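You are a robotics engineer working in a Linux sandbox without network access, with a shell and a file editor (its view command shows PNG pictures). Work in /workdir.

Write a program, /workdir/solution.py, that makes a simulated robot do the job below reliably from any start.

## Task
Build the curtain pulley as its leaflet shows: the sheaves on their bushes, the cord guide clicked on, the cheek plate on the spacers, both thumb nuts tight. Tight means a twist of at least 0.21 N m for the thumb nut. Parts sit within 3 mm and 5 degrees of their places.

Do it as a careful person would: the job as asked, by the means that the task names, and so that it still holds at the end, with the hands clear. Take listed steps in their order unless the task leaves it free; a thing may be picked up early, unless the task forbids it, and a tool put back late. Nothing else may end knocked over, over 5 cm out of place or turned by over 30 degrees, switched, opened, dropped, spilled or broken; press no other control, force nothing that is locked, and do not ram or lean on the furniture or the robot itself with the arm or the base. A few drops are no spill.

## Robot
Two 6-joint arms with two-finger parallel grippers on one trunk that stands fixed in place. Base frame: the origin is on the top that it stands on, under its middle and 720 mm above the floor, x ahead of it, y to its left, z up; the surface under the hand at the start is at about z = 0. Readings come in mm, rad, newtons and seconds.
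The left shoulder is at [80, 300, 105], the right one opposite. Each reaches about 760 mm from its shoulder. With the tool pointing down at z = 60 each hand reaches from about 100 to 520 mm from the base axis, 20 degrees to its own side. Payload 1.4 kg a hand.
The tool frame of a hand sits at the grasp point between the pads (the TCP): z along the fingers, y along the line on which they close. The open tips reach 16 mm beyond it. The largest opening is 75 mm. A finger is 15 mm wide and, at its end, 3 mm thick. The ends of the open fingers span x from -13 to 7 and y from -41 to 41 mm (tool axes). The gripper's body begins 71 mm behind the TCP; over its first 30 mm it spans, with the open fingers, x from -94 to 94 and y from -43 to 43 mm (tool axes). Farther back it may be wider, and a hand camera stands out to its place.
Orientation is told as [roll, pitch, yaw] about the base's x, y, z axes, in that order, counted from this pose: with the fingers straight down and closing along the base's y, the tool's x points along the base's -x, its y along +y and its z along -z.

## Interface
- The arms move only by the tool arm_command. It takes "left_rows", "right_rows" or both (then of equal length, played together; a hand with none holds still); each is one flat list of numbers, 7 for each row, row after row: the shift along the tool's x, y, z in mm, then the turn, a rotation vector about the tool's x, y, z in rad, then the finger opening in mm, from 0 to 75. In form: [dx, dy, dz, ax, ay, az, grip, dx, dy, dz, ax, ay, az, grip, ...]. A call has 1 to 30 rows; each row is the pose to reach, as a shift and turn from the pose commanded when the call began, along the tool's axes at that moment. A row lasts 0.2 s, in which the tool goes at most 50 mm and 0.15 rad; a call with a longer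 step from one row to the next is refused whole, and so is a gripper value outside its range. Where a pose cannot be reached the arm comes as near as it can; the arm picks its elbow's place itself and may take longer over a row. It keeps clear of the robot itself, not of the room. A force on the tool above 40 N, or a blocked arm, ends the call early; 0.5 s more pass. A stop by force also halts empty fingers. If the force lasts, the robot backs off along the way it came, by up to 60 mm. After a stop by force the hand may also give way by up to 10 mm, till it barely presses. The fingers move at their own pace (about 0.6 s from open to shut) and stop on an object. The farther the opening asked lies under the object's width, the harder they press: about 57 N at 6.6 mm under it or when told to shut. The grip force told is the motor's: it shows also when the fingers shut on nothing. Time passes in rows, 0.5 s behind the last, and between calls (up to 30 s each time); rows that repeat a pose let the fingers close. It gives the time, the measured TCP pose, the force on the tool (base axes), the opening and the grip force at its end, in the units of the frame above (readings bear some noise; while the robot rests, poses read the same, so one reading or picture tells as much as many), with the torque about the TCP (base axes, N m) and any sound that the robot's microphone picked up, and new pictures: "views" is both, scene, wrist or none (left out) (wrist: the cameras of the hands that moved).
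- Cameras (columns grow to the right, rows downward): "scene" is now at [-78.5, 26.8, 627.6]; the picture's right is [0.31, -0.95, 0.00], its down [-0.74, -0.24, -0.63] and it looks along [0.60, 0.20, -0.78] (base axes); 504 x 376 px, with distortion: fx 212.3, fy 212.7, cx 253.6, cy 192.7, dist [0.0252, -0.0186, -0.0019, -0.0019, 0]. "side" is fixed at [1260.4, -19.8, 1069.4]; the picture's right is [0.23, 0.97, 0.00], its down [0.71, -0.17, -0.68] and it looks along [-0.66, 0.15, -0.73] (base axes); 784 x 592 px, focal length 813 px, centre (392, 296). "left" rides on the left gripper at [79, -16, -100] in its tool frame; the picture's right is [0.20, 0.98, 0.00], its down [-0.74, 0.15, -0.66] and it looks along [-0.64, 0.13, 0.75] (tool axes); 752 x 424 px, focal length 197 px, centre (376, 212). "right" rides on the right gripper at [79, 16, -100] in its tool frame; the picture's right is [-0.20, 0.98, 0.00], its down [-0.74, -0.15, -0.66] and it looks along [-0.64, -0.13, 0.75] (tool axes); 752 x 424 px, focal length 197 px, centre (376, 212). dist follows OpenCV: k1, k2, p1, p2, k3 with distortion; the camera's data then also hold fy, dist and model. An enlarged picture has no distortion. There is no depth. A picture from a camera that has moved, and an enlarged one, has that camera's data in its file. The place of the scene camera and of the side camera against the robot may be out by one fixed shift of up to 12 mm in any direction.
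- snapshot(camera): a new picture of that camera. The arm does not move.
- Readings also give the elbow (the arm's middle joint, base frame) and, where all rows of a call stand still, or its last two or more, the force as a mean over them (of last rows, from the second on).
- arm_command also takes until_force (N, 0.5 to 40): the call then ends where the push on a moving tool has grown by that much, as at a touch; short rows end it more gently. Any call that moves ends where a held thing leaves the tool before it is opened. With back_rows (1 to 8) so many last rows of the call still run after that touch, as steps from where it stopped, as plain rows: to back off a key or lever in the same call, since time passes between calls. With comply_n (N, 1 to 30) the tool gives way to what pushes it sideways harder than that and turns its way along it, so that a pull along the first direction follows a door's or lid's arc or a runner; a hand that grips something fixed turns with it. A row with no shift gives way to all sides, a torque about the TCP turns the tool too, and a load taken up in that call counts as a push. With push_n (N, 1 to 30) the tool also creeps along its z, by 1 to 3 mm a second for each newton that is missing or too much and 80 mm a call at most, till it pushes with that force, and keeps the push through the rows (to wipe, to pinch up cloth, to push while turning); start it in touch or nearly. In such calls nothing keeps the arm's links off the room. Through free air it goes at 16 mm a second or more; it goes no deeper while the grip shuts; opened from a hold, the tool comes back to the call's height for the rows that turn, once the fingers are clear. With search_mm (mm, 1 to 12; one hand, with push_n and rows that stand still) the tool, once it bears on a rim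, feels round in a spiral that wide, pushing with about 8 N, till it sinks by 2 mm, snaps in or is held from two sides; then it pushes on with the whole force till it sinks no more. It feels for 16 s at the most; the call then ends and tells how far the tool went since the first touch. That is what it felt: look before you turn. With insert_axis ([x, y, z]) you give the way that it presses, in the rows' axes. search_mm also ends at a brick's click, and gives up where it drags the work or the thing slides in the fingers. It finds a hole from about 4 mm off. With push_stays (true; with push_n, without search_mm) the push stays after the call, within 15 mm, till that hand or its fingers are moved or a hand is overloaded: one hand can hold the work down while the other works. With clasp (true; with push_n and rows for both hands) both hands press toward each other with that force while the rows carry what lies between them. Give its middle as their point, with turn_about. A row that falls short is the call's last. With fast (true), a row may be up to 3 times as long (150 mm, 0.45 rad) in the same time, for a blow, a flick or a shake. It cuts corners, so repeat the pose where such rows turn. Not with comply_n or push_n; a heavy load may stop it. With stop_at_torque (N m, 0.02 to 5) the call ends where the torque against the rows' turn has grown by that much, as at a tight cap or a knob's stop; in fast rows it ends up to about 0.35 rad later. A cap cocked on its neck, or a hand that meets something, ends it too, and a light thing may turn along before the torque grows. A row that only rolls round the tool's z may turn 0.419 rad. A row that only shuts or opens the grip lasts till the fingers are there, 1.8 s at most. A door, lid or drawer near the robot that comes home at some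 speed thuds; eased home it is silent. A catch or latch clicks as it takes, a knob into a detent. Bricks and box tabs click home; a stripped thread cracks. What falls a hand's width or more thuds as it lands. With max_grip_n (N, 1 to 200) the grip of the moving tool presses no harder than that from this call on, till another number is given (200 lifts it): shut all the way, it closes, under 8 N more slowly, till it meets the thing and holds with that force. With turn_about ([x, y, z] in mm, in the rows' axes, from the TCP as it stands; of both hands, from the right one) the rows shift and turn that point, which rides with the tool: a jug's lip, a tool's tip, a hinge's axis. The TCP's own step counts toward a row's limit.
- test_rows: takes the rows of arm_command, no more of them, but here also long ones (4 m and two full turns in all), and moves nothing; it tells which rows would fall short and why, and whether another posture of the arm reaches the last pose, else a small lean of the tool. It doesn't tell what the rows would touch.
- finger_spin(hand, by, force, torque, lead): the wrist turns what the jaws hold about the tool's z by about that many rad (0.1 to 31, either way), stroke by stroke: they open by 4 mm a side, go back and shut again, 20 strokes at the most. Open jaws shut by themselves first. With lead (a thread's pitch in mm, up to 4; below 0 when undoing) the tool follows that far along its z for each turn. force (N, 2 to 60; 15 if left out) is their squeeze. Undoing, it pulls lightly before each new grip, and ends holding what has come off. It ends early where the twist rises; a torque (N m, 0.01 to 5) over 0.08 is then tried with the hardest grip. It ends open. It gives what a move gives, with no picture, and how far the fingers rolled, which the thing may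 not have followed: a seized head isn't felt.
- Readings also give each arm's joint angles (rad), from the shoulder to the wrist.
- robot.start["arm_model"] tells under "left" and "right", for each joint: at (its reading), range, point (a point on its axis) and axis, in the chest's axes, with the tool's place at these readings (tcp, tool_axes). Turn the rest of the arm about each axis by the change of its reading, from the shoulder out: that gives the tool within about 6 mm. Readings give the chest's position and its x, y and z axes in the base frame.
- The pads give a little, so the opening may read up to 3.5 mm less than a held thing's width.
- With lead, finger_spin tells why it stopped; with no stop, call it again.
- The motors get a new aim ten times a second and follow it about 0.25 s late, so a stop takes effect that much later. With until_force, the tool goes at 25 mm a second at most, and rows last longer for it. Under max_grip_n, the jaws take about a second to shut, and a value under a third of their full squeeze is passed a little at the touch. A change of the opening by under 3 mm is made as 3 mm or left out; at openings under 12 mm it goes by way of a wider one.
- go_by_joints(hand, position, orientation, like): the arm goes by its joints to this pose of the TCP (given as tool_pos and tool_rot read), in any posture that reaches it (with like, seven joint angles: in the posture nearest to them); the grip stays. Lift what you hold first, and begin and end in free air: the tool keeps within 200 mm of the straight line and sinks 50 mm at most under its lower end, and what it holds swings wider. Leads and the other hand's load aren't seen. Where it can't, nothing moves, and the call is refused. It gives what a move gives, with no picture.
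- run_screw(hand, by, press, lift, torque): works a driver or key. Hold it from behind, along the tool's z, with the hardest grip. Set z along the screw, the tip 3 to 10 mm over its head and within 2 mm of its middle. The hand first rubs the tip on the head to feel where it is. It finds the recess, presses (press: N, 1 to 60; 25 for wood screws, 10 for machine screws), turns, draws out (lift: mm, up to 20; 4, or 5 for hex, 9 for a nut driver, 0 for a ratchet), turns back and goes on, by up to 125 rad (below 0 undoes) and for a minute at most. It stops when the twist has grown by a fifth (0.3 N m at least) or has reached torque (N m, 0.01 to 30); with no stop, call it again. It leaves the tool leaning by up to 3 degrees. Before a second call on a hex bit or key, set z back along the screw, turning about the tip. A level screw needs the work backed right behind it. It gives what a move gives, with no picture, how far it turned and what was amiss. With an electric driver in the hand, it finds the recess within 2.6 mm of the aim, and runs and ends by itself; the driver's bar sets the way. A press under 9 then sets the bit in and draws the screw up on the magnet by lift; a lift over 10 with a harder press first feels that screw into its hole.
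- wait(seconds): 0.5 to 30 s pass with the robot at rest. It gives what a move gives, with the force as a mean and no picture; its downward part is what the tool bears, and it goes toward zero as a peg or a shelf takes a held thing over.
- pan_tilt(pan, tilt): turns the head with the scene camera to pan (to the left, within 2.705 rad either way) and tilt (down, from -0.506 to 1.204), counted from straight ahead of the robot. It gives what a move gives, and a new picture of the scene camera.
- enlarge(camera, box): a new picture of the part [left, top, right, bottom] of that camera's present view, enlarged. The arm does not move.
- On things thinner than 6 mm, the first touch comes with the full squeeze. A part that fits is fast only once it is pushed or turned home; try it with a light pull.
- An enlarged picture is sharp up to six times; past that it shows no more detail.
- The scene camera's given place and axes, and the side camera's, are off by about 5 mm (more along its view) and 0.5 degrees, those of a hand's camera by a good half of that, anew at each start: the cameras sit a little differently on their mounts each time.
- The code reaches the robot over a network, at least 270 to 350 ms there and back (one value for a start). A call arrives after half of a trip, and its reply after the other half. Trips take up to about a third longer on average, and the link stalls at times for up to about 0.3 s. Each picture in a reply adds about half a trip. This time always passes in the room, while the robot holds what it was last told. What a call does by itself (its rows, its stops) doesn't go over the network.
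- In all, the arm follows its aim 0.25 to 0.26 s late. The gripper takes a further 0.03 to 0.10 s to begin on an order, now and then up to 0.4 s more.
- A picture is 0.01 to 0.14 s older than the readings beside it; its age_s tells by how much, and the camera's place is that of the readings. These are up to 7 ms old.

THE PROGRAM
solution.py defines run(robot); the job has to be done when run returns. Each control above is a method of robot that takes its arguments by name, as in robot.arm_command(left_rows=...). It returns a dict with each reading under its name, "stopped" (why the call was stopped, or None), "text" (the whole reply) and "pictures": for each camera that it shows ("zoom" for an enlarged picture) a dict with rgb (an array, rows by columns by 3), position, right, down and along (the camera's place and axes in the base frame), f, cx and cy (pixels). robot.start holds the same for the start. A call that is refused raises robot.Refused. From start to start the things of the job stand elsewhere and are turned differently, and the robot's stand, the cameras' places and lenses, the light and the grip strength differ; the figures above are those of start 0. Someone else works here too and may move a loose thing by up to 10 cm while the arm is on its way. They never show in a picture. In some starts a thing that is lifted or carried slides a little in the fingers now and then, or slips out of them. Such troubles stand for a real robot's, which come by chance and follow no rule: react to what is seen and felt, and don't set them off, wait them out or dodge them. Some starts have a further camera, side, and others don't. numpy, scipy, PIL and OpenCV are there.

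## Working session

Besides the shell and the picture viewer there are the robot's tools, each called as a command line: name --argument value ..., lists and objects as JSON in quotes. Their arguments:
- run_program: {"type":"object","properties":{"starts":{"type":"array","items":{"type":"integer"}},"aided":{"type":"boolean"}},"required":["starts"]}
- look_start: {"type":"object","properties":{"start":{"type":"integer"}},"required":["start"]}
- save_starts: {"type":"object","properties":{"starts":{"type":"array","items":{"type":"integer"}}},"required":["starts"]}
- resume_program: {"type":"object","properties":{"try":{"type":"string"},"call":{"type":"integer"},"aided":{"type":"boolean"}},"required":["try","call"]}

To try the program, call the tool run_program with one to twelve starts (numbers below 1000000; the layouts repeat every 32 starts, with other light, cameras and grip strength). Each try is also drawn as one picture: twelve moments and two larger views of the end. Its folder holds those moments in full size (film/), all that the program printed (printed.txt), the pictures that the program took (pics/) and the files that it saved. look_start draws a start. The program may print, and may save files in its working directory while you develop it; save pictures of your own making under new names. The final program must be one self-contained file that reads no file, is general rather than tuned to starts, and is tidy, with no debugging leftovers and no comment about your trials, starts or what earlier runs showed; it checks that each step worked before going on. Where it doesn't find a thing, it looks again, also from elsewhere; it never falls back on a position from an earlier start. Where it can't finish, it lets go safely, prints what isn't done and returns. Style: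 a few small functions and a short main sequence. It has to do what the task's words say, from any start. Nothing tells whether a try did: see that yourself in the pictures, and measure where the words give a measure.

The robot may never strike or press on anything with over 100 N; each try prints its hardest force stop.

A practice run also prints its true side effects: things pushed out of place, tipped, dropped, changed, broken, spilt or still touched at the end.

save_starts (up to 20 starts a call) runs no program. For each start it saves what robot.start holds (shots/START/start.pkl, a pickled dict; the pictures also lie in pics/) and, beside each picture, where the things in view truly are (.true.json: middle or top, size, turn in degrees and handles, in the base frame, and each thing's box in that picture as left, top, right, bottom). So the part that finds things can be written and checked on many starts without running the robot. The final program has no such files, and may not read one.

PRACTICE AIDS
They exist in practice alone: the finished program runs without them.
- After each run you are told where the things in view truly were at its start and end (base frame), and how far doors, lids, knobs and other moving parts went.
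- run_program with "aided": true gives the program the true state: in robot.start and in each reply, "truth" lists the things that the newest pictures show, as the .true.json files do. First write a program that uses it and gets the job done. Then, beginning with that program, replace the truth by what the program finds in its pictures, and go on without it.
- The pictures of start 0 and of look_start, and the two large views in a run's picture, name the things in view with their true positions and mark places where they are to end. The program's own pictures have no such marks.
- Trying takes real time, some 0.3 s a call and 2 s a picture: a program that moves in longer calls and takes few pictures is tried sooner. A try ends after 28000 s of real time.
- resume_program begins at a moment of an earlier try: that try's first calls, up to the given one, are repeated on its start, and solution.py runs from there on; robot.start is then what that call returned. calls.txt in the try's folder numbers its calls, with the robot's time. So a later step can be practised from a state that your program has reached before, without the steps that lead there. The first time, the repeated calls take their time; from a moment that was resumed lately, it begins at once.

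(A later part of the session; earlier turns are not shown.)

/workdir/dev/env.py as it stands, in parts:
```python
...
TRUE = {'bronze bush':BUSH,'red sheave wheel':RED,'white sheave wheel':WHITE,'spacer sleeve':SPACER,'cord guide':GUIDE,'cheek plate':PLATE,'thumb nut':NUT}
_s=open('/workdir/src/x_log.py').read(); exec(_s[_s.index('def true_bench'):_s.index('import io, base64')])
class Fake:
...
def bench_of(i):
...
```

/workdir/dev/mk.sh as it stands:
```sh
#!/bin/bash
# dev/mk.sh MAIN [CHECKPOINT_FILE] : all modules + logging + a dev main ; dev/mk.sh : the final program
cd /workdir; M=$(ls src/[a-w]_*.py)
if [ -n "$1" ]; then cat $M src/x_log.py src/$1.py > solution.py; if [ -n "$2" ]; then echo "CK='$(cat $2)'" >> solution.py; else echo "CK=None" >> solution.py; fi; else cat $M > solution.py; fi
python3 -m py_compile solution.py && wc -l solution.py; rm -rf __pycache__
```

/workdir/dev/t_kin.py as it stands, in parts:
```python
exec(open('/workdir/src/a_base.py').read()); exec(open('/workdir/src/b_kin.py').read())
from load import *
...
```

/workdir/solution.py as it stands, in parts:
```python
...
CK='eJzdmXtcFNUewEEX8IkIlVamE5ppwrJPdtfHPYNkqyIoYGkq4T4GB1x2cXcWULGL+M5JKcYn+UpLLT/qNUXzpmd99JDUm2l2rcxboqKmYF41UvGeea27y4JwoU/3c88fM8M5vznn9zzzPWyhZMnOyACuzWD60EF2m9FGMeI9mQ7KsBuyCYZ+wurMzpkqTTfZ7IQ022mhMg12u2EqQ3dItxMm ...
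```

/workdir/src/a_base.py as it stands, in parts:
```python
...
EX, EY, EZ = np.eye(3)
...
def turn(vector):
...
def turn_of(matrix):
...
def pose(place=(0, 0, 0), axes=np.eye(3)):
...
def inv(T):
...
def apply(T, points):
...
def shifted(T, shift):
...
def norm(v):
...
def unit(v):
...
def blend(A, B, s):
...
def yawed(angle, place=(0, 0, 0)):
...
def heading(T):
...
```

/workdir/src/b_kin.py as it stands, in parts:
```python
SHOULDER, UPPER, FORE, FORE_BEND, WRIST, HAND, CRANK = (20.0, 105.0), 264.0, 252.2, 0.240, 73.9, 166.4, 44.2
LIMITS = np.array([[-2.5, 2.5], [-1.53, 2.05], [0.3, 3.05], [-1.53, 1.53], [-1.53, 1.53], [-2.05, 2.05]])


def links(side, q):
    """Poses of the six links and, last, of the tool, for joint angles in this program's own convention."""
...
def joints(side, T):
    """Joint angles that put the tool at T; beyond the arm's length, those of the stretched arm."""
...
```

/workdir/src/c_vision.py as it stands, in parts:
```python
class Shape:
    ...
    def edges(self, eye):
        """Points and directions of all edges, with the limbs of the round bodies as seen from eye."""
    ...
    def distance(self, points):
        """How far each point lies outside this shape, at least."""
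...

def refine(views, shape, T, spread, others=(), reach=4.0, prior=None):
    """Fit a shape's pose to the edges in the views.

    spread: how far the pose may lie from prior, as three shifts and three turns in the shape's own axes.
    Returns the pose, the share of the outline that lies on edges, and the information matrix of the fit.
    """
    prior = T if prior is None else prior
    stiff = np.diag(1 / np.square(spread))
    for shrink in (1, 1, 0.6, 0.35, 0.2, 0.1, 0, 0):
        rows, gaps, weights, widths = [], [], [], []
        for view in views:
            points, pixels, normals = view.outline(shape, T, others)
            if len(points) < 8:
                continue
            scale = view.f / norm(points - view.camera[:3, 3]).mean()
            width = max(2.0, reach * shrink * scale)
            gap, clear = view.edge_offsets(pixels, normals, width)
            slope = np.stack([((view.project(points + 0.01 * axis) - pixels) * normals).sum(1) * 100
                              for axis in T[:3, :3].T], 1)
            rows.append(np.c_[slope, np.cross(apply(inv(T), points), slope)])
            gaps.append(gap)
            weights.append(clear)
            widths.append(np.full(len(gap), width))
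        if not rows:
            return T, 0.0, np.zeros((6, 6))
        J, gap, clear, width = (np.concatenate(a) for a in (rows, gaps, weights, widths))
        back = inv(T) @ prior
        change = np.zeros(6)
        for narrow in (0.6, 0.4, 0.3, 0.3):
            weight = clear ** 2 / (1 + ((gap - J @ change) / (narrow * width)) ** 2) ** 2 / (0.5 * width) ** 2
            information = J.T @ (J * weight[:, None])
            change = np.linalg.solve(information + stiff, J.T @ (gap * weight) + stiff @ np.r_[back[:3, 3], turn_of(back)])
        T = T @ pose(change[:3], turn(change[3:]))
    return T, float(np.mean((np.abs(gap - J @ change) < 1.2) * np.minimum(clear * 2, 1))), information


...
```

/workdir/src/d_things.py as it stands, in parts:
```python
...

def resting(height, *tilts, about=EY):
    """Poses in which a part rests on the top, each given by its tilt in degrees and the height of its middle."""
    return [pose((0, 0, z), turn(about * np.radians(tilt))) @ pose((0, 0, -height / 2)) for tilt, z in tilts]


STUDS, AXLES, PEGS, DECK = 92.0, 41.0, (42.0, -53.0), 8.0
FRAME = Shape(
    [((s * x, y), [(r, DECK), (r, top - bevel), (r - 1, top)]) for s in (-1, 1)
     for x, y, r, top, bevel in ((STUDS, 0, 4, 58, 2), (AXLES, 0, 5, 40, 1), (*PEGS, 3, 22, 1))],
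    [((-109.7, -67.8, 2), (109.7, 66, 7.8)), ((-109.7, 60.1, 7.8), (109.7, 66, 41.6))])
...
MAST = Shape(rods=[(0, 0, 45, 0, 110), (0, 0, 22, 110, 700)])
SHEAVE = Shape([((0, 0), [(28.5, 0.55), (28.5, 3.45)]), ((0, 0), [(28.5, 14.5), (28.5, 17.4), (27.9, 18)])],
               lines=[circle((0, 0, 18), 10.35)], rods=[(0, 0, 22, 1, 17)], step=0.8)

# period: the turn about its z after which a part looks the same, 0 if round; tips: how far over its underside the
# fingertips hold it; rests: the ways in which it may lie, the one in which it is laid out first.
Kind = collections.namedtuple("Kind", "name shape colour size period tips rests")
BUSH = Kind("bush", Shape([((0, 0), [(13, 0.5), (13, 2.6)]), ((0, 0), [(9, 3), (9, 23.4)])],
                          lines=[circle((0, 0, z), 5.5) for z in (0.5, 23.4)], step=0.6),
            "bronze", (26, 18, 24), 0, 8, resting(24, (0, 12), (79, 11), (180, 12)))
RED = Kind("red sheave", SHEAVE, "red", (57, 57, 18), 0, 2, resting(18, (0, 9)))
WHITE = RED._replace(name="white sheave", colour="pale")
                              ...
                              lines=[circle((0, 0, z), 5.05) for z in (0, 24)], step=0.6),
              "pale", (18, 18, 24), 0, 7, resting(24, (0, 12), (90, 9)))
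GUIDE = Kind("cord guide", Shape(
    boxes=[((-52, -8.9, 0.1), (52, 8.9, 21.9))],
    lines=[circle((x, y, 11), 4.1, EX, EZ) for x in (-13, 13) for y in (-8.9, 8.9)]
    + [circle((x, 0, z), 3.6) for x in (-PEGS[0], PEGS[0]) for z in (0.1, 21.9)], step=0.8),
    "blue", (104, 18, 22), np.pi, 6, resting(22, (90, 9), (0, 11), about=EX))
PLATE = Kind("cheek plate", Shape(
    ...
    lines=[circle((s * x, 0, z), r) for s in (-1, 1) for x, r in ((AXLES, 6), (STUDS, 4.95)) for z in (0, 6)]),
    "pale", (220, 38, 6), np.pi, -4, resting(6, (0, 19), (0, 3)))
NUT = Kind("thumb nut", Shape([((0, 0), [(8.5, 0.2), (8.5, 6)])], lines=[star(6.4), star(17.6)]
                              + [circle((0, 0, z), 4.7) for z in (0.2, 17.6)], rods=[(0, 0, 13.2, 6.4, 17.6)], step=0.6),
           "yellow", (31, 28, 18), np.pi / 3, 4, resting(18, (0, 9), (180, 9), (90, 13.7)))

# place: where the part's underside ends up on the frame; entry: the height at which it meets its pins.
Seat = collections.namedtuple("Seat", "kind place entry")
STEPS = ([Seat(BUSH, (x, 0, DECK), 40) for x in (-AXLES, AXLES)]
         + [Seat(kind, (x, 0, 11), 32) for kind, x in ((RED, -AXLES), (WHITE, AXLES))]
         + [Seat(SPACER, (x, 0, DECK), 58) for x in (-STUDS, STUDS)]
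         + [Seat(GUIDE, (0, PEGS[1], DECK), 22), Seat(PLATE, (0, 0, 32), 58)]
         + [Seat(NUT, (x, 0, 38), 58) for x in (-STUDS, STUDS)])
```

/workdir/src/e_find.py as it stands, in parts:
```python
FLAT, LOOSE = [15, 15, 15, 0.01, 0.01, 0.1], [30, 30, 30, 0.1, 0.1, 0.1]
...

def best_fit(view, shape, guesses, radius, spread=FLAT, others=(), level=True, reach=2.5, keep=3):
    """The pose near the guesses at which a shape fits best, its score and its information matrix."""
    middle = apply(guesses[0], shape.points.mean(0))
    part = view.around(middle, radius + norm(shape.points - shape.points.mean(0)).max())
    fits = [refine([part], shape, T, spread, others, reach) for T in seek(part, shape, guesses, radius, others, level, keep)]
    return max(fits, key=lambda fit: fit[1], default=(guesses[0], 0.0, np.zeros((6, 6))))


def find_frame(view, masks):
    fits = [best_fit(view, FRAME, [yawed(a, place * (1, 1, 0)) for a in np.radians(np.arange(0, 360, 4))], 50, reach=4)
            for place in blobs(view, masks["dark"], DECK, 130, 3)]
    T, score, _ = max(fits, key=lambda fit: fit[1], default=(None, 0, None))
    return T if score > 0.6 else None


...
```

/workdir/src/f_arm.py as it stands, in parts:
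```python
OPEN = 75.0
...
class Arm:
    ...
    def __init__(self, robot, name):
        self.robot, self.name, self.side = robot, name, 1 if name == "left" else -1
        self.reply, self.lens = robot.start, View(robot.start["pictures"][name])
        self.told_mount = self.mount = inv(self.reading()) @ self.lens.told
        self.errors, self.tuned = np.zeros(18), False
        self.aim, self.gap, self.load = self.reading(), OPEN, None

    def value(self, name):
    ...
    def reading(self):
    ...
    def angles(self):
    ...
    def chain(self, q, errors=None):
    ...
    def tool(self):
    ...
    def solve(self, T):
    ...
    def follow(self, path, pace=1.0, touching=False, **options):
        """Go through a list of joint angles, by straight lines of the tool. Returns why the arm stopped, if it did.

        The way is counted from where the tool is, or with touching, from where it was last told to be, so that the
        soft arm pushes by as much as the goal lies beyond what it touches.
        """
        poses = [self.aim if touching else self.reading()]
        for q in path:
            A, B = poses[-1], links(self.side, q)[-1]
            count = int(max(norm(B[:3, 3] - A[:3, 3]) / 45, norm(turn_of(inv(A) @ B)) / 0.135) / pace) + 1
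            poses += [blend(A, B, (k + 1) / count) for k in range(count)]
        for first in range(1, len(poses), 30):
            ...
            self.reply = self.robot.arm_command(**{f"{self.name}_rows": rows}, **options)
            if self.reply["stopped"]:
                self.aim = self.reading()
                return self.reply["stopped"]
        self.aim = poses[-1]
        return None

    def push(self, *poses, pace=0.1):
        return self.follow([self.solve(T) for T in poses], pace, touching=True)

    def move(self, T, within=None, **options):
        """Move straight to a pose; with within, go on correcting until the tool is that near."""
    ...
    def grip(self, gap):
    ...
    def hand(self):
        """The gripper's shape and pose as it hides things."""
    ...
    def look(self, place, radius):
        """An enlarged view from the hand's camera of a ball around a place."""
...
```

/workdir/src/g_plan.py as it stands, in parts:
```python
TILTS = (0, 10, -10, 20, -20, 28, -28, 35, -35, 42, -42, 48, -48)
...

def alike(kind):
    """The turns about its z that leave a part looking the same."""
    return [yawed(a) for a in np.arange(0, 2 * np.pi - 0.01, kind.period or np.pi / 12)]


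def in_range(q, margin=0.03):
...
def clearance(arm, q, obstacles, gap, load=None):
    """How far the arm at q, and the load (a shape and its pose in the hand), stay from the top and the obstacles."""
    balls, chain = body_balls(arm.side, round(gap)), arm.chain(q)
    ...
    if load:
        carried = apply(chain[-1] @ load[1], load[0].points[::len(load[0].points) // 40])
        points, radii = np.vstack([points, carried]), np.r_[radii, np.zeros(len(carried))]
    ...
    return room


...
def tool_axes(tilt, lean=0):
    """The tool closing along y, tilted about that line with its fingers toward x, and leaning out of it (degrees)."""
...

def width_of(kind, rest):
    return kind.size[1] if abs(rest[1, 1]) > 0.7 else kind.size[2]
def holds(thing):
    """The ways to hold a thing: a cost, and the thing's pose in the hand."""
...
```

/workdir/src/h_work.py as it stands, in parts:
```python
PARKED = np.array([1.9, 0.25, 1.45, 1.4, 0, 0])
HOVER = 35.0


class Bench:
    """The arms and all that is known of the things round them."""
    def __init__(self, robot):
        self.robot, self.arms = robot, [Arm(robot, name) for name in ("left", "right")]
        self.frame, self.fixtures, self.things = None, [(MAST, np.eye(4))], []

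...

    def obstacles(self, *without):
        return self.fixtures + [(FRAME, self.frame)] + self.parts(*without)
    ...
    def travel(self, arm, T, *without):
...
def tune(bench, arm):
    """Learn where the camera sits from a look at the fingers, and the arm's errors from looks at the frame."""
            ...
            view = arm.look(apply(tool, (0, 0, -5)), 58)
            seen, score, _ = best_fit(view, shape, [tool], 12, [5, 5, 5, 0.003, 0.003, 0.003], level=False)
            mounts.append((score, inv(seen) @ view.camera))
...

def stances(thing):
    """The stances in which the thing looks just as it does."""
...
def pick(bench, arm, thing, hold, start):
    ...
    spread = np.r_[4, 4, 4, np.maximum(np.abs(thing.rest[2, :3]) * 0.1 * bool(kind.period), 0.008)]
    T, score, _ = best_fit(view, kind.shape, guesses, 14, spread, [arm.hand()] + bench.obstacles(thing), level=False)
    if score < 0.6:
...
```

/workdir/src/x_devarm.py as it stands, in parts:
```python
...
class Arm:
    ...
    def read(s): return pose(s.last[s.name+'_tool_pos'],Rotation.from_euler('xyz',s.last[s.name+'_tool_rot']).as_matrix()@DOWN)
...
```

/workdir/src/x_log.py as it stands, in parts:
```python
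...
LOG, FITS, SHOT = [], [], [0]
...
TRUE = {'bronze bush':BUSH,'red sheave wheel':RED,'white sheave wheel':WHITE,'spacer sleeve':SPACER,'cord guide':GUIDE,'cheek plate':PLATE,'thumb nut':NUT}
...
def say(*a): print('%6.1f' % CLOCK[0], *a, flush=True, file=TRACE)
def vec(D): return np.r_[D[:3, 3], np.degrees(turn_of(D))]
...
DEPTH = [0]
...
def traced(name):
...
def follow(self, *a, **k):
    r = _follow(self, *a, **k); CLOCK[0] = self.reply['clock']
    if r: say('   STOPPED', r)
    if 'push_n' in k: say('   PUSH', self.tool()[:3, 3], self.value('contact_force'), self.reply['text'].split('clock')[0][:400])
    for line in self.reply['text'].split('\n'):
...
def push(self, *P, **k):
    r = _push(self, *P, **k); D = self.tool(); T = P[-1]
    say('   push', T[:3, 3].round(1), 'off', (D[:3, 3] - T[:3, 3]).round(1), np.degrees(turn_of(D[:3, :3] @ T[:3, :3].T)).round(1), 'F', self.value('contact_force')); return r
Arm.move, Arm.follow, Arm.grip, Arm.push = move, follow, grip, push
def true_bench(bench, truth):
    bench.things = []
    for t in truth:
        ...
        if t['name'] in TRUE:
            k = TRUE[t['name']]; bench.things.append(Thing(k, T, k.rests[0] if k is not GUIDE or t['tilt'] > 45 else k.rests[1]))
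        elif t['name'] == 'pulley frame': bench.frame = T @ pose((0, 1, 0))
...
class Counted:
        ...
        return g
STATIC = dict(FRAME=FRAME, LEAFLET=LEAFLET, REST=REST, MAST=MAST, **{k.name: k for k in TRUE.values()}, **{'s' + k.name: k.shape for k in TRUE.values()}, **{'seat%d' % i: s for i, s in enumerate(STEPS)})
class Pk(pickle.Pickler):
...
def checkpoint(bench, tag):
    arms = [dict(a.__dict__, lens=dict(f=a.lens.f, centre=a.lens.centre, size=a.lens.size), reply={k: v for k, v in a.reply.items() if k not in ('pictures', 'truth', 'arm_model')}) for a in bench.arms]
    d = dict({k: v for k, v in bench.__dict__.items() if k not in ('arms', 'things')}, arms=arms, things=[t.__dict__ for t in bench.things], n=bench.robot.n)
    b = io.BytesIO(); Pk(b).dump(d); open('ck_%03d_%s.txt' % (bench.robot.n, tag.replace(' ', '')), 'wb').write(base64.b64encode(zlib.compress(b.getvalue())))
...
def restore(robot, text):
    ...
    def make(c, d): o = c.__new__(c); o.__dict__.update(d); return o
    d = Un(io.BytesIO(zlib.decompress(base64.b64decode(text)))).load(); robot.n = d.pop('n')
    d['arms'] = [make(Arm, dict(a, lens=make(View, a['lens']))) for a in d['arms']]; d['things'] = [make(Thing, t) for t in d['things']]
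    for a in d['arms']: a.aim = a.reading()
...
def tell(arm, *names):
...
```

```bash
cd /workdir && cp -r src src_old && python3 - <<'EOF'
import re
s=open('src/d_things.py').read()
a=s.index('def resting'); b=s.index('STUDS, AXLES')
s=s[:a]+'''def resting(height, *ways, about=EY):
    """The ways in which a part may rest, each given by its tilt in degrees, its middle's height, its width and tips."""
    return [Rest(pose((0, 0, z), turn(about * np.radians(tilt))) @ pose((0, 0, -height / 2)), width, tips)
            for tilt, z, width, tips in ways]


# width: what the fingers meet; tips: how far over the ground the fingertips hold it.
Rest = collections.namedtuple("Rest", "T width tips")
# period: the turn about its z after which a part looks the same, 0 if round; rests: the upright one first.
Kind = collections.namedtuple("Kind", "name shape colour size period rests")
# place: where the part's underside ends up on the frame; entry: the height at which it meets its pins.
Seat = collections.namedtuple("Seat", "kind place entry")

'''+s[b:]
a=s.index('\n# period: the turn about its z after which a part looks the same, 0 if round; tips'); b=s.index('BUSH = Kind')
s=s[:a]+s[b:]
s=s.replace('''"bronze", (26, 18, 24), 0, 8, resting(24, (0, 12), (79, 11), (180, 12)))''','''"bronze", (26, 18, 24), 0, resting(24, (0, 12, 18, 8), (79, 11, 18, 3), (180, 12, 26, 12)))''')
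s=s.replace('''(57, 57, 18), 0, 2, resting(18, (0, 9)))''','''(57, 57, 18), 0, resting(18, (0, 9, 57, 2)))''')
s=s.replace('''(18, 18, 24), 0, 7, resting(24, (0, 12), (90, 9)))''','''(18, 18, 24), 0, resting(24, (0, 12, 18, 7), (90, 9, 18, 3)))''')
s=s.replace('''np.pi, 6, resting(22, (90, 9), (0, 11), about=EX))''','''np.pi, resting(22, (0, 11, 18, 6), (90, 9, 22, 9), about=EX))''')
s=s.replace('''np.pi, -4, resting(6, (0, 19), (0, 3)))''','''np.pi, resting(6, (0, 3, 38, -4)))''')
s=s.replace('''np.pi / 3, 4, resting(18, (0, 9), (180, 9), (90, 13.7)))''','''np.pi / 3, resting(18, (0, 9, 30, 4), (90, 14.5, 30, 5), (180, 9, 30, 2)))''')
s=s.replace('''
# place: where the part's underside ends up on the frame; entry: the height at which it meets its pins.
Seat = collections.namedtuple("Seat", "kind place entry")
STEPS''','''STEPS''')
open('src/d_things.py','w').write(s)

s=open('src/b_kin.py').read()
s=s.replace('''[-2.05, 2.05]])
''','''[-2.05, 2.05]])
AXES, STIFFNESS = (EZ, EY, EY, EY, EX, EZ), np.array([80, 80, 80, 20, 20, 20]) * 1000.0
''')
s+='''

def give(side, q, force):
    """How far the soft joints have to be told beyond q for the tool to push with a force."""
    *chain, tool = links(side, q)
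    return np.array([L[:3, :3] @ axis @ np.cross(tool[:3, 3] - L[:3, 3], force) for L, axis in zip(chain, AXES)]) / STIFFNESS
'''
open('src/b_kin.py','w').write(s)

s=open('src/f_arm.py').read()
s=s.replace('''    def push(self, *poses, pace=0.1):
        return self.follow([self.solve(T) for T in poses], pace, touching=True)
''','''    def push(self, *poses, force=0, pace=0.1, **options):
        """Go through poses in touch with something, and bear down with a force besides."""
        path = [self.solve(T) for T in poses]
        return self.follow([q + give(self.side, q, -EZ * force) for q in path], pace, True, **options)
''')
open('src/f_arm.py','w').write(s)

s=open('src/g_plan.py').read()
a=s.index('TILTS ='); b=s.index('def alike')
s=s[:a]+'''TILTS = (0, 10, -10, 20, -20, 28, -28, 35, -35, 42, -42, 48, -48, 53)
HOVER = 35.0


class Failure(Exception):
    """A step did not work out."""


class Thing:
    """A loose part, which stands at stance (a place on the ground and a heading) in one of its rests."""

    def __init__(self, kind, rest, stance):
        self.kind, self.rest, self.stance = kind, rest, stance

    @property
    def T(self):
        return self.stance @ self.rest.T


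# hold: the part's pose in the hand; start and end: the tool's poses.
Carry = collections.namedtuple("Carry", "cost thing arm hold start end")
NO_CARRY = Carry(np.inf, None, None, None, None, None)


def cheapest(options):
    return min(options, key=lambda option: option[0])


def levelled(T, z=0):
    return yawed(heading(T), (*T[:2, 3], z))


def backed(T, height):
    """The tool's pose drawn up by a height, and back as well where it is tilted."""
    return shifted(T, height * (EZ - T[:3, 2] * (1, 1, 0)))


'''+s[b:]
a=s.index('def width_of')
s=s[:a]+'''def holds(thing, rough):
    """The ways to hold a thing, cheapest first: a cost and its pose in the hand. Rough ones are askew or off centre."""
    kind, rest = thing.kind, thing.rest
    upright, spare = abs(rest.T[2, 2]) > 0.99, max(kind.size[0] / 2 - 30, 0)
    tips = max(rest.tips, 1.5 - thing.stance[2, 3])
    leans = (0, 14, -14, 28, -28) if rough and upright else (0,)
    offsets = np.linspace(-spare, spare, 5) if rough and spare else (0,)
    options = []
    for tilt, lean, offset, half_turn in itertools.product(TILTS, leans, offsets, (0,) if upright else (0, np.pi)):
        axes = turn(EZ * half_turn) @ tool_axes(tilt, lean)
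        lowest = (np.array([(5.2, 0, 15.4), (-7.7, 0, 14.2)]) @ axes[2]).min() - abs(axes[2, 1]) * rest.width / 2
        place = apply(rest.T, (offset, 0, kind.size[2] / 2)) - axes @ (-2, 0, 7)
        place[2] = tips + max(abs(tilt) - 42, 0) / 2 - lowest
        options.append(((tilt / 14) ** 2 + abs(lean) / 4 + abs(offset) / 12, inv(pose(place, axes)) @ rest.T))
    return sorted(options, key=lambda option: option[0])


def best_pose(arm, poses, obstacles, gap, above, load=None):
    """The cheapest of the tool poses that the arm can come down to from above(pose): its cost and the pose."""
    options = []
    for T in poses:
        q = arm.solve(T)
        if in_range(q) and in_range(high := arm.solve(above(T))):
            slack = min(np.min([q, high] - LIMITS[:, 0]), np.min(LIMITS[:, 1] - [q, high]))
            options.append((20 * max(0.2 - slack, 0) + abs(q[5]) * 0.5, T, q, high))
    best = (np.inf, None)
    for cost, T, q, high in sorted(options, key=lambda option: option[0]):
        if cost < best[0]:
            room = min(clearance(arm, q, obstacles, gap), clearance(arm, high, obstacles, gap, load))
            if room > 0.5:
                best = cheapest([best, (cost + max(30 / (room + 1) - 30 / 11, 0), T)])
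    return best


def plan_carry(bench, thing, goals, above, rough=False, limit=np.inf):
    """The cheapest way under a limit to carry a thing to one of some poses."""
    obstacles, width, best = bench.obstacles(thing), thing.rest.width, NO_CARRY._replace(cost=limit)
    alikes = [thing.stance @ S @ thing.rest.T for S in (alike(thing.kind) if abs(thing.rest.T[2, 2]) > 0.99 else [np.eye(4)])]
    for (cost, hold), arm in itertools.product(holds(thing, rough), bench.arms):
        if cost < best.cost:
            fetch, start = best_pose(arm, alikes @ inv(hold), obstacles, min(width + 18, OPEN), lambda T: backed(T, HOVER))
            if cost + fetch < best.cost:
                bring, end = best_pose(arm, goals @ inv(hold), obstacles, width + 8, above, (thing.kind.shape, hold))
                best = cheapest([best, Carry(cost + fetch + bring, thing, arm, hold, start, end)])
    return best if best.arm else NO_CARRY


def plan_seating(bench, thing, seat):
    """The cheapest way to carry a thing straight to its seat."""
    goals = [bench.frame @ pose(seat.place) @ S for S in alike(seat.kind)]
    return plan_carry(bench, thing, goals, lambda T: shifted(T, EZ * (max(seat.entry + 14, 64) - seat.place[2])), limit=40)


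def free_spots(bench, thing, toward):
    """Places on the top with room for a thing and a hand, in easy reach of the arms nearest to it and to a goal."""
    grid = np.array([(x, y, 0) for x in range(140, 560, 20) for y in range(-460, 461, 20)], float)
    room = np.min([shape.distance(apply(inv(T), grid + EZ * z)) for z in (3, 7, 19)
                   for shape, T in bench.obstacles(thing)], 0) - thing.kind.size[0] / 2
    cost = np.maximum(70 - room, 0) / 10 + 100 * (room < 18) + norm(grid - thing.T[:3, 3]) / 400
    for place in (thing.T[:3, 3], toward):
        reach = norm(grid[:, :2] - (60, np.copysign(300, place[1])))
        cost += np.maximum(np.abs(reach - 330) - 60, 0) / 15
    spots = []
    for place in grid[np.argsort(cost)]:
        if len(spots) < 8 and all(norm(place - spot) > 65 for spot in spots):
            spots.append(place)
    return spots


def landings(kind, rest, spot):
    """The poses in which a part may be let go at a spot, to end in a rest. The guide rights itself from a lean."""
    tilts = (0, 0.52, -0.52) if kind is GUIDE else (0,)
    turns = [np.eye(4)] if kind.period else alike(kind)[::3]
    leaning = [pose(axes=turn(EX * tilt)) @ rest.T @ S for tilt in tilts for S in turns]
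    return [yawed(a, spot) @ shifted(T, -EZ * apply(T, kind.shape.points)[:, 2].min())
            for T in leaning for a in np.arange(0, 2 * np.pi, np.pi / 12)]


def plan_staging(bench, thing, seat):
    """The cheapest way to set a thing down where it lies better for its seat: both carries' cost, the first, the thing then."""
    kind, best = thing.kind, (np.inf, NO_CARRY, None)
    for rest in kind.rests[:1] if thing.rest.T[2, 2] > -0.5 else kind.rests[1:2]:
        for spot in free_spots(bench, thing, apply(bench.frame, seat.place)):
            first = plan_carry(bench, thing, landings(kind, rest, spot), lambda T: backed(T, HOVER), True, min(best[0], 45))
            if first.arm:
                moved = Thing(kind, rest, levelled(first.end @ first.hold @ inv(rest.T)))
                then = copy.copy(bench)
                then.loose = [moved if other is thing else other for other in bench.loose]
                best = cheapest([best, (first.cost + min(plan_seating(then, moved, seat).cost, 50), first, moved)])
    return best
'''
open('src/g_plan.py','w').write(s)

s=open('src/h_work.py').read()
s=s.replace("HOVER = 35.0\n","")
a=s.index('        self.frame, self.fixtures, self.things'); b=s.index('    def obstacles')
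s=s[:a]+'''        self.frame, self.fixtures, self.loose, self.seated = None, [(MAST, np.eye(4))], [], []

    def parts(self, *without):
        return ([(thing.kind.shape, thing.T) for thing in self.loose if thing not in without]
                + [(seat.kind.shape, self.frame @ pose(seat.place)) for seat in self.seated])

'''+s[b:]
s=s[:s.index('def stances')].rstrip()+'\n'
open('src/h_work.py','w').write(s)

s=open('src/x_log.py').read()
s=s.replace("bench.things = []","bench.loose = []")
s=s.replace("bench.things.append(Thing(k, T, k.rests[0] if k is not GUIDE or t['tilt'] > 45 else k.rests[1]))","bench.loose.append(Thing(k, k.rests[int(t['tilt'] > 45)], shifted(T, EZ * t['foot_top_z'][0])))")
s=s.replace("('arms', 'things')}, arms=arms, things=[t.__dict__ for t in bench.things]","('arms', 'loose')}, arms=arms, loose=[t.__dict__ for t in bench.loose]")
s=s.replace("d['things'] = [make(Thing, t) for t in d['things']]","d['loose'] = [make(Thing, t) for t in d['loose']]")
s=s.replace("**{'seat%d' % i: s for i, s in enumerate(STEPS)})","**{'seat%d' % i: s for i, s in enumerate(STEPS)}, **{'r%d' % i + k.name: r for k in TRUE.values() for i, r in enumerate(k.rests)})")
s=s.replace("    if r: say('   STOPPED', r)\n","    if r: say('   STOPPED', r[:70])\n    LOG.append((self.side, joints(self.side, self.aim), self.angles(), self.value('contact_force'), self.value('ft_torque')))\n    if len(LOG) % 10 == 0: pickle.dump(LOG, open('log.pkl', 'wb'))\n")
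open('src/x_log.py','w').write(s)
EOF
cat > dev/t_plan.py <<'EOF'
from env import *
import time
for i in map(int,sys.argv[1:]):
    b=bench_of(i); t0=time.time(); out=[]
    if b.frame is None: continue
    for seat in STEPS:
        for k in range(3):
            things=[t for t in b.loose if t.kind is seat.kind]
            if not things: out.append('none'); break
            direct=cheapest(plan_seating(b,t,seat) for t in things)
            if direct.cost>9:
                st=cheapest(plan_staging(b,t,seat) for t in things)
                if st[0]+2<direct.cost:
                    out.append('<%s%.0f>'%(st[1].arm.name[0],st[1].cost)); b.loose=[st[2] if t is st[1].thing else t for t in b.loose]; continue
            out.append('%s:%s%.0f'%(seat.kind.name.split()[-1][:3],direct.arm.name[0] if direct.arm else 'XXX',direct.cost)); break
        if things: b.loose.remove(direct.thing or things[0])
        b.seated.append(seat)
    print(i,' '.join(out),'t%.0f'%(time.time()-t0),flush=True)
EOF
cd dev; (python3 t_plan.py 0 1 2 3 4 5 6 7 8 9 10 11 12 13 14 15 > /tmp/a.txt 2>&1 &  python3 t_plan.py 16 17 18 19 20 21 22 23 24 25 26 27 28 29 30 31 > /tmp/b.txt 2>&1; wait); cat /tmp/a.txt /tmp/b.txt
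```

```text
0 bus:l1 bus:l2 she:l6 she:l4 spa:l2 spa:l3 <r1> gui:l3 pla:l13 nut:l4 nut:l4 t3
1 bus:r1 bus:r1 she:r3 she:l4 spa:l2 spa:r1 <r1> gui:r2 pla:l1 nut:l4 nut:r4 t1
2 bus:l1 bus:l1 she:l3 she:l2 spa:l1 spa:l2 <l3> gui:l2 pla:l5 nut:l4 nut:l4 t2
3 bus:r3 bus:l7 she:r4 she:l4 spa:r5 spa:XXXinf <r1> gui:r4 <r19> pla:r2 nut:r9 nut:r4 t6
4 bus:r1 bus:r1 she:r3 she:r2 spa:l2 spa:l3 <r3> gui:r2 pla:l2 nut:l4 nut:r4 t1
5 bus:r1 bus:r3 she:r3 she:r4 spa:l2 spa:l3 <r3> gui:r2 pla:l3 nut:l4 nut:r4 t1
6 bus:l1 bus:l1 she:l2 she:l2 spa:l1 spa:l2 <l1> gui:l2 pla:l5 nut:l3 nut:l4 t3
7 bus:r1 bus:r1 she:r3 she:l4 spa:l2 spa:l3 <r1> gui:r2 pla:l2 nut:l4 nut:r3 t2
8 bus:r1 bus:l3 she:l2 she:l4 spa:l2 spa:r3 <r1> gui:r2 pla:l2 nut:l4 nut:r3 t1
9 bus:l1 bus:l1 she:l3 she:l2 spa:l2 spa:XXXinf <l1> gui:l2 <l7> pla:l1 nut:l4 nut:l4 t4
10 bus:l1 bus:r2 she:r4 she:r2 spa:l1 spa:l2 <l3> gui:l2 pla:l1 nut:l3 nut:r4 t1
11 bus:r1 bus:r1 she:r3 she:r2 spa:l1 spa:l2 <r3> gui:r2 pla:l1 nut:l3 nut:r3 t2
12 bus:l1 bus:r3 she:l3 she:l3 spa:l2 spa:l2 <r1> gui:l2 pla:l7 nut:l4 nut:l4 t2
13 bus:l1 bus:l1 she:l3 she:l3 spa:l1 spa:l1 <r3> gui:l2 pla:l2 nut:l3 nut:l4 t2
14 bus:r1 bus:r1 she:r3 she:l6 spa:l2 spa:r3 <r2> gui:r2 pla:l5 nut:r4 nut:r4 t1
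15 bus:l1 bus:l1 she:r8 she:l2 spa:l1 spa:l1 <l2> gui:l2 pla:l1 nut:l4 nut:l4 t1
16 bus:l1 bus:r1 she:l3 she:l2 spa:l1 spa:l2 <l9> gui:l2 pla:l4 nut:l4 nut:r4 t2
17 bus:l1 bus:l1 she:l2 she:l2 spa:l1 spa:l1 <l1> gui:l2 pla:l3 nut:l3 nut:l4 t2
18 bus:r1 bus:r1 she:r2 she:l4 spa:r2 spa:l5 <r1> gui:r2 pla:l1 nut:r4 nut:r7 t1
19 bus:r1 bus:r1 she:r3 she:l4 spa:l2 spa:r2 <r1> gui:r2 pla:l1 nut:l4 nut:r5 t1
20 bus:l1 bus:r1 she:l3 she:r4 spa:l2 spa:l3 <r1> gui:r2 pla:l1 nut:l4 nut:r3 t1
21 bus:l1 bus:l1 she:l3 she:l3 spa:l1 spa:l1 <r1> gui:r3 pla:l2 nut:l3 nut:l9 t3
22 bus:l1 bus:l1 she:l4 she:l2 spa:l2 spa:l15 <l1> gui:l2 pla:l7 nut:l4 nut:l4 t4
23 bus:r1 bus:r1 she:r3 she:r2 spa:r2 spa:r2 <r1> gui:r2 pla:l5 nut:r4 nut:r4 t1
24 bus:r1 bus:r1 she:r3 she:r2 spa:l2 spa:l3 <r3> gui:r2 pla:l2 nut:l4 nut:r3 t1
25 bus:r1 bus:r1 she:r3 she:r2 spa:r2 spa:r3 <r1> gui:r2 pla:r4 nut:l4 nut:r4 t1
27 bus:l1 bus:r1 she:r3 she:l4 spa:l2 spa:r3 <r1> gui:r2 pla:l1 nut:l4 nut:r3 t1
28 bus:l1 bus:l1 she:l6 she:l2 spa:l2 spa:l3 <l1> gui:l2 pla:l5 nut:l4 nut:l4 t2
29 bus:l1 bus:r3 she:l2 she:l2 spa:l2 spa:l2 <r2> gui:l3 pla:l3 nut:l3 nut:l4 t2
30 bus:l1 bus:r3 she:r3 she:l4 spa:l2 spa:l3 <r2> gui:r2 pla:l1 nut:l4 nut:r3 t2
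31 bus:l1 bus:l1 she:l6 she:l2 spa:l1 spa:l1 <r1> gui:r3 pla:l3 nut:l4 <l11> nut:l4 t3
```

```bash
cd /workdir && python3 - <<'EOF'
s=open('src/c_vision.py').read()
s=s.replace('''def refine(views, shape, T, spread, others=(), reach=4.0, prior=None):
    """Fit a shape's pose to the edges in the views.

    spread: how far the pose may lie from prior, as three shifts and three turns in the shape's own axes.
    Returns the pose, the share of the outline that lies on edges, and the information matrix of the fit.
    """
    prior = T if prior is None else prior
    stiff = np.diag(1 / np.square(spread))
''','''def refine(views, shape, T, spread, others=(), reach=4.0, axes=np.eye(3)):
    """Fit a shape to the edges in the views. Returns its pose and the share of its outline that lies on edges.

    spread: how far the pose may lie from T, as three shifts and three turns in the given axes.
    """
    prior, scaled = T, np.kron(np.eye(2), T[:3, :3].T @ axes) / spread
    stiff = scaled @ scaled.T
''')
s=s.replace("return T, 0.0, np.zeros((6, 6))","return T, 0.0")
s=s.replace('''            information = J.T @ (J * weight[:, None])
            change = np.linalg.solve(information + stiff, J.T @ (gap * weight) + stiff @ np.r_[back[:3, 3], turn_of(back)])
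''','''            pull = J.T @ (gap * weight) + stiff @ np.r_[back[:3, 3], turn_of(back)]
            change = np.linalg.solve(J.T @ (J * weight[:, None]) + stiff, pull)
''')
s=s.replace("np.minimum(clear * 2, 1))), information","np.minimum(clear * 2, 1)))")
open('src/c_vision.py','w').write(s)
s=open('src/e_find.py').read()
s=s.replace('''level=True, reach=2.5, keep=3):
    """The pose near the guesses at which a shape fits best, its score and its information matrix."""''','''level=True, reach=2.5, keep=3, axes=np.eye(3)):
    """The pose near the guesses at which a shape fits best, and its score."""''')
s=s.replace("spread, others, reach) for T in seek","spread, others, reach, axes) for T in seek")
s=s.replace("default=(guesses[0], 0.0, np.zeros((6, 6))))","default=(guesses[0], 0.0))")
s=s.replace("T, score, _ =","T, score =").replace("default=(None, 0, None)","default=(None, 0)")
open('src/e_find.py','w').write(s)
s=open('src/h_work.py').read()
s=s.replace(", score, _ =",", score =")
s=s.replace("    def obstacles(self, *without):","    def obstacles(self, *without):")
open('src/h_work.py','w').write(s)
s=open('src/g_plan.py').read()
s=s.replace('''    """The turns about its z that leave a part looking the same."""
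    return [yawed(a) for a in np.arange(0, 2 * np.pi - 0.01, kind.period or np.pi / 12)]
''','''    """The turns about its z that make no difference to holding or fitting a part."""
    return [yawed(a) for a in np.arange(0, 2 * np.pi - 0.01, np.pi if is_bar(kind) else np.pi / 12)]
''')
s=s.replace("turns = [np.eye(4)] if kind.period else alike(kind)[::3]","turns = [np.eye(4)] if is_bar(kind) or rest is kind.rests[0] else alike(kind)[::2]")
open('src/g_plan.py','w').write(s)
s=open('src/d_things.py').read()
s+='''

def is_bar(kind):
    return kind.period == np.pi


def spun(kind, T):
    """The looks that a round part with lobes may have at a pose."""
    return [T @ yawed(a) for a in np.linspace(0, kind.period, 8, endpoint=False)] if kind is NUT else [T]
'''
open('src/d_things.py','w').write(s)
EOF
cat > src/i_hands.py <<'EOF'


def look_at(arm, kind, T, margin):
    return arm.look(apply(T, (0, 0, kind.size[2] / 2)), kind.size[0] * 0.4 + margin + 6)


def close_on(arm, thing, T):
    """Grip a thing that is seen at T."""
    arm.grip(0)
    if abs(arm.value("finger_gap") - thing.rest.width + 1) > 5:
        raise Failure(f"the {thing.kind.name} is not in the hand")
    held = inv(arm.tool()) @ T
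    arm.load = (thing.kind, shifted(held, -EY * apply(held, (0, 0, thing.kind.size[2] / 2))[1]))


def pick(bench, carry):
    """Look at a thing from close by, grip it and lift it."""
    thing, arm, kind = carry.thing, carry.arm, carry.thing.kind
    arm.grip(thing.rest.width + 18)
    bench.travel(arm, backed(carry.start, HOVER))
    guess = carry.start @ carry.hold
    spread = [4, 4, 4, 0.008, 0.008, 0.1 if kind.period or thing.rest is not kind.rests[0] else 0.001]
    T, score = best_fit(look_at(arm, kind, guess, 14), kind.shape, spun(kind, guess), 14, spread,
                        [arm.hand()] + bench.obstacles(thing), level=False)
    if score < 0.62:
        raise Failure(f"the {kind.name} is not where it was")
    aligned = T if is_bar(kind) else pose(T[:3, 3], guess[:3, :3])
    target = aligned @ inv(carry.hold)
    for height, within in ((22, 1.5), (8, None), (0, 1.0)):
        arm.move(backed(target, height), within)
    close_on(arm, thing, T)
    bench.loose.remove(thing)
    arm.move(backed(target, HOVER))


def see_load(bench, arm):
    """Measure how the part sits in the hand. Returns the view."""
    (kind, hold), (fingers, tool) = arm.load, arm.hand()
    view, others = look_at(arm, kind, tool @ hold, 12), [(fingers, tool)] + bench.obstacles()
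    spread = [3, 0.7, 3, 0.01, 0.05, 0.01] if kind is not NUT else [3, 0.7, 3, 0.03, 0.05, 0.05]
    T, score = refine([view], kind.shape, tool @ hold, spread, others, 2.5, tool[:3, :3])
    if score < 0.75:
        guesses = [G for a in np.arange(-0.6, 0.61, 0.1) for G in spun(kind, tool @ pose(axes=turn(EY * a)) @ hold)]
        T, score = max((T, score + 0.05), best_fit(view, kind.shape, guesses, 12, spread, others, False, keep=5,
                                                   axes=tool[:3, :3]), key=lambda fit: fit[1])
    if score < 0.6 or arm.value("finger_gap") < 10:
        raise Failure(f"the {kind.name} is not seen in the hand")
    arm.load = (kind, inv(tool) @ T)
    return view


def see_seat(bench, arm, seat, views, others):
    """Measure the pose of a seat from where the hand is."""
    views, others = [arm.look(apply(bench.frame, seat.place), 90)] + views, [arm.hand()] + bench.parts() + others
    spread = [4, 4, 4, 0.02, 0.02, 0.02]
    frame, score = refine(views, FRAME, bench.frame, spread, others, 3)
    if score < 0.7:
        guesses = [bench.frame @ yawed(a) for a in np.linspace(-0.2, 0.2, 15)]
        frame, _ = best_fit(views[0], FRAME, guesses, 25, LOOSE, others, False, 4, 5)
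        frame, score = refine(views, FRAME, frame, spread, others, 2)
    if score < 0.6:
        raise Failure("the frame is not where it was")
    if norm(frame[:2, 3] - bench.frame[:2, 3]) > 6 or abs(heading(inv(bench.frame) @ frame)) > 0.04:
        bench.frame = levelled(frame)
    return frame @ pose(seat.place)


def sight(bench, arm, seat):
    """The pose that the held part is to have in its seat, and how far above that it is."""
    view = see_load(bench, arm)
    held = arm.tool() @ arm.load[1]
    place = see_seat(bench, arm, seat, [view], [(seat.kind.shape, held)])
    local = inv(place) @ held
    angle = np.round(heading(local) / np.pi) * np.pi if is_bar(seat.kind) else heading(local)
    return place @ yawed(angle), local[2, 3]


def swayed(arm, goal, height, side=0.0, tilt=0.0, along=0.0):
    """The tool's pose that holds the part over its goal, shifted and tilted toward one finger, or shifted along them."""
    across = unit(arm.tool()[:3, 1] * (1, 1, 0))
    axis = np.cross(EZ, across)
    return pose(apply(goal, EZ * height) + across * side + axis * along, turn(axis * tilt) @ goal[:3, :3]) @ inv(arm.load[1])


def enter(bench, arm, seat):
    """Line the held part up over its pins and start it on them: straight, or else tilted and with a slide."""
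    rim = seat.entry - seat.place[2]
    for tilt in (0, 0.1, -0.1, 0, 0.1, -0.1)[seat.kind.shape is SHEAVE:]:
        goal, height = sight(bench, arm, seat)
        for above in (10, 3, 3):
            if height > rim + above + 1 or above == 3:
                arm.move(swayed(arm, goal, rim + above), 1.0)
                goal, height = sight(bench, arm, seat)
                if above == 3 and norm((inv(goal) @ arm.tool() @ arm.load[1])[:2, 3]) < 1:
                    break
        steps = ((2, 2, 1), (-6, 2, 1), (-6, -7, 1), (-6, -4, 0.3), (-8, 0, 0)) if tilt else ((2, 0, 0), (-9, 0, 0))
        arm.push(*[swayed(arm, goal, rim + z, side * tilt * 10, share * tilt) for z, side, share in steps], pace=0.05)
        goal, height = sight(bench, arm, seat)
        if height < rim - 2.5:
            return goal
        arm.push(swayed(arm, goal, rim + 6))
    raise Failure(f"the {seat.kind.name} did not go on")


def work_down(bench, arm, seat, goal):
    """Slide the held part down its pins; where it sticks, rock it under a growing push."""
    depth = THREAD if seat.kind is NUT else 0
    arm.heard = ""
    for force, rock in ((3, 0), (7, 1), (10, 1), (14, 1), (19, 1), (25, 0.5), (31, 0)):
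        sways = ((0, 0), (0.1, 3), (-0.1, 3), (0.1, -3), (-0.1, -3), (0, 0)) if rock else ((0, 0),)
        arm.push(*[swayed(arm, goal, depth, 0, tilt * rock, along * rock) for tilt, along in sways],
                 force=force, pace=0.5 if rock else 0.15)
        goal, height = sight(bench, arm, seat)
        if "click" in arm.heard if seat.kind is GUIDE else height < depth + 1.3:
            break
    arm.push(arm.tool(), pace=0.2)


def let_go(arm, lift):
    arm.grip(arm.value("finger_gap") + 10)
    arm.load = None
    tool = arm.tool()
    arm.push(tool @ pose((0, 0, -18)), backed(tool, lift), pace=0.3)


def see_seated(bench, arm, seat):
    """The pose of a seat, and that of the part on its pins, as seen from the open hand."""
    kind, T = seat.kind, bench.frame @ pose(seat.place)
    view = look_at(arm, kind, T, 20)
    place = see_seat(bench, arm, seat, [], [(kind.shape, T)])
    heights = np.arange(0, seat.entry - seat.place[2] + 1, 3)
    others = [arm.hand(), (FRAME, place @ inv(pose(seat.place)))] + bench.parts()
    spread = [1, 1, 3, 0.03, 0.03, 0.1 if kind is NUT else 0.005]
    fits = [best_fit(view, kind.shape, spun(kind, place @ pose(EZ * z)), 2.5, spread, others, False, 1.5, 1) for z in heights]
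    T, score = max(fits, key=lambda fit: fit[1] - norm((inv(place) @ fit[0])[:2, 3]) / 25)
    if score < 0.6 or norm((inv(place) @ T)[:2, 3]) > 3:
        raise Failure(f"the {kind.name} is not seen on its pins")
    return place, T


def seat_part(bench, carry, seat):
    """Put a part in its seat, and see that it is down."""
    arm, depth = carry.arm, THREAD if seat.kind is NUT else 0
    pick(bench, carry)
    bench.travel(arm, shifted(carry.end, EZ * (max(seat.entry + 14, 64) - seat.place[2])))
    goal = enter(bench, arm, seat)
    for _ in range(3):
        work_down(bench, arm, seat, goal)
        let_go(arm, HOVER)
        place, T = see_seated(bench, arm, seat)
        local = inv(place) @ T
        if local[2, 3] < depth + 1.8 and local[2, 2] > np.cos(0.06):
            return bench.seated.append(seat)
        goal = place @ yawed(heading(inv(place) @ goal))
        arm.move(shifted(goal, EZ * local[2, 3]) @ inv(carry.hold), 1.0, pace=0.3)
        close_on(arm, carry.thing, T)
    raise Failure(f"the {seat.kind.name} does not go down")


def set_down(bench, carry, moved):
    """Carry a part to another place on the top."""
    arm = carry.arm
    pick(bench, carry)
    bench.travel(arm, backed(carry.end, HOVER))
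    see_load(bench, arm)
    goal = carry.end @ carry.hold
    lowest = apply(carry.end @ arm.load[1], moved.kind.shape.points)[:, 2].min()
    for height in (8, 0):
        arm.move(backed(shifted(carry.end, -EZ * lowest), height), 1.5, pace=0.3)
    let_go(arm, HOVER)
    bench.loose.append(moved)


def plan_strokes(bench, seat):
    """The arm, the hold and the headings of the longest clockwise stroke that turns a nut on its stud."""
    place, obstacles, options = bench.frame @ pose(seat.place), bench.obstacles(), []
    angles = np.arange(2 * np.pi, -2 * np.pi, -0.13)
    for (cost, hold), arm in itertools.product(holds(Thing(NUT, NUT.rests[0], place), False)[:9], bench.arms):
        free = [best_pose(arm, [place @ yawed(a) @ inv(hold)], obstacles, 42, lambda T: backed(T, HOVER))[0] < 12 for a in angles]
        for ok, run in itertools.groupby(zip(free, angles), lambda pair: pair[0]):
            stroke = [a for _, a in run][1:-1]
            if ok and len(stroke) > 4:
                options.append((cost + 100 / min(len(stroke), 25), arm, hold, stroke[max(len(stroke) - 25, 0) // 2:][:25]))
    if not options:
        raise Failure("no hand can turn the thumb nut")
    return cheapest(options)[1:]


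def twist(arm, path):
    """Turn the held nut along a path until it is snug, then step by step. Returns the last torque."""
    if not arm.push(*path, force=3, pace=1, stop_at_torque=0.15):
        return 0.0
    here = np.argmin([norm(turn_of(inv(T) @ arm.tool())) for T in path])
    torque = 0.0
    for A, B in zip(path[here:], path[here + 1:]):
        for share in (0.5, 1):
            arm.push(*[blend(A, B, share)] * 3, pace=1)
            torque = -arm.value("ft_torque") @ arm.tool()[:3, 2] / -arm.tool()[2, 2]
            if torque > TIGHT:
                return torque
    return torque


def tighten(bench, seat):
    """Screw a nut down, stroke by stroke, until it is tight."""
    arm, hold, angles = plan_strokes(bench, seat)
    place, height = bench.frame @ pose(seat.place), THREAD
    arm.grip(42)
    bench.travel(arm, backed(place @ yawed(angles[0], EZ * height) @ inv(hold), HOVER))
    bench.seated.remove(seat)
    for _ in range(int(70 / (angles[0] - angles[-1])) + 3):
        place, T = see_seated(bench, arm, seat)
        height = max((inv(place) @ T)[2, 3], 0)
        path = [place @ yawed(a, EZ * height) @ inv(hold) for a in angles]
        arm.move(path[0], 1.5, pace=0.5)
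        arm.grip(0)
        torque = twist(arm, path)
        arm.push(arm.tool())
        arm.grip(42)
        if torque > TIGHT:
            break
        here = np.argmin([norm(turn_of(inv(T) @ arm.tool())) for T in path])
        arm.push(*[shifted(T, EZ * 2) for T in path[here::-1]], pace=1)
    arm.move(backed(arm.tool(), HOVER), pace=0.5)
    place, T = see_seated(bench, arm, seat)
    bench.seated.append(seat)
    if torque <= TIGHT or (inv(place) @ T)[2, 3] > 2.5:
        raise Failure("the thumb nut does not come tight")
EOF
python3 - <<'EOF'
s=open('/workdir/src/d_things.py').read()
s=s.replace("STUDS, AXLES, PEGS, DECK = 92.0, 41.0, (42.0, -53.0), 8.0\n","STUDS, AXLES, PEGS, DECK = 92.0, 41.0, (42.0, -53.0), 8.0\nTHREAD, TIGHT = 7.0, 0.42  # mm of thread under a nut that is dropped on; N m to which it is turned\n")
open('/workdir/src/d_things.py','w').write(s)
s=open('/workdir/src/g_plan.py').read()
s=s.replace("(a shape and its pose in the hand)","(a kind of part and its pose in the hand)")
s=s.replace("carried = apply(chain[-1] @ load[1], load[0].points[::len(load[0].points) // 40])","carried = apply(chain[-1] @ load[1], load[0].shape.points[::len(load[0].shape.points) // 40])")
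s=s.replace("(thing.kind.shape, hold))","(thing.kind, hold))")
open('/workdir/src/g_plan.py','w').write(s)
s=open('/workdir/src/f_arm.py').read()
s=s.replace("self.aim, self.gap, self.load = self.reading(), OPEN, None","self.aim, self.gap, self.load, self.heard = self.reading(), OPEN, None, \"\"")
s=s.replace('''            if self.reply["stopped"]:
''','''            self.heard += self.reply["text"]
            if self.reply["stopped"]:
''')
open('/workdir/src/f_arm.py','w').write(s)
s=open('/workdir/src/x_log.py').read()
s=s.replace("lens=dict(f=a.lens.f","heard='', lens=dict(f=a.lens.f")
s=s.replace("'off', (D[:3, 3] - T[:3, 3]).round(1), np.degrees(turn_of(D[:3, :3] @ T[:3, :3].T)).round(1), 'F', self.value('contact_force')); return r","'off', (D[:3, 3] - T[:3, 3]).round(1), np.degrees(turn_of(D[:3, :3] @ T[:3, :3].T)).round(1), 'F', k.get('force', 0), self.value('contact_force'), 'T', self.value('ft_torque')); return r")
s+='''
_sight, _see_seated = sight, see_seated
def sight(bench, arm, seat):
    G, h = _sight(bench, arm, seat); D = inv(G) @ arm.tool() @ arm.load[1]
    say('  sight', D[:3, 3].round(1), 'tilt', np.degrees(turn_of(D)).round(1)); return G, h
def see_seated(bench, arm, seat):
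    DEPTH[0] += 1
    try: P, T = _see_seated(bench, arm, seat)
    finally: DEPTH[0] -= 1
    D = inv(P) @ T; say('  seated', D[:3, 3].round(1), 'tilt', np.degrees(D[:2, 2]).round(1)); return P, T
'''
open('/workdir/src/x_log.py','w').write(s)
EOF
cat > src/x_main1.py <<'EOF'
for n in ('tune','pick','enter','work_down','let_go','tighten','twist','set_down'): traced(n)
def run(robot):
    robot=Counted(robot)
    if CK: bench=restore(robot,CK)
    else:
        bench=Bench(robot); true_bench(bench,robot.start['truth'])
        for arm in bench.arms[::-1]:
            tune(bench,arm); say(arm.errors*np.repeat([100,100,1,100,1,100],3), vec(inv(arm.told_mount)@arm.mount))
    for seat in STEPS:
        while seat not in bench.seated:
            checkpoint(bench,seat.kind.name)
            things=[t for t in bench.loose if t.kind is seat.kind]
            direct=cheapest(plan_seating(bench,t,seat) for t in things)
            if direct.cost>9:
                st=cheapest(plan_staging(bench,t,seat) for t in things)
                if st[0]+2<direct.cost:
                    say('stage',st[0],st[1].arm.name); set_down(bench,st[1],st[2]); tell(st[1].arm,seat.kind.name); continue
            say('plan',seat.kind.name,direct.cost,direct.arm.name)
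            seat_part(bench,direct,seat); tell(direct.arm,seat.kind.name)
            if seat.kind is NUT: checkpoint(bench,'loose'); tighten(bench,seat)
    checkpoint(bench,'end')
EOF
dev/mk.sh x_main1
```

```text
1270 solution.py
```

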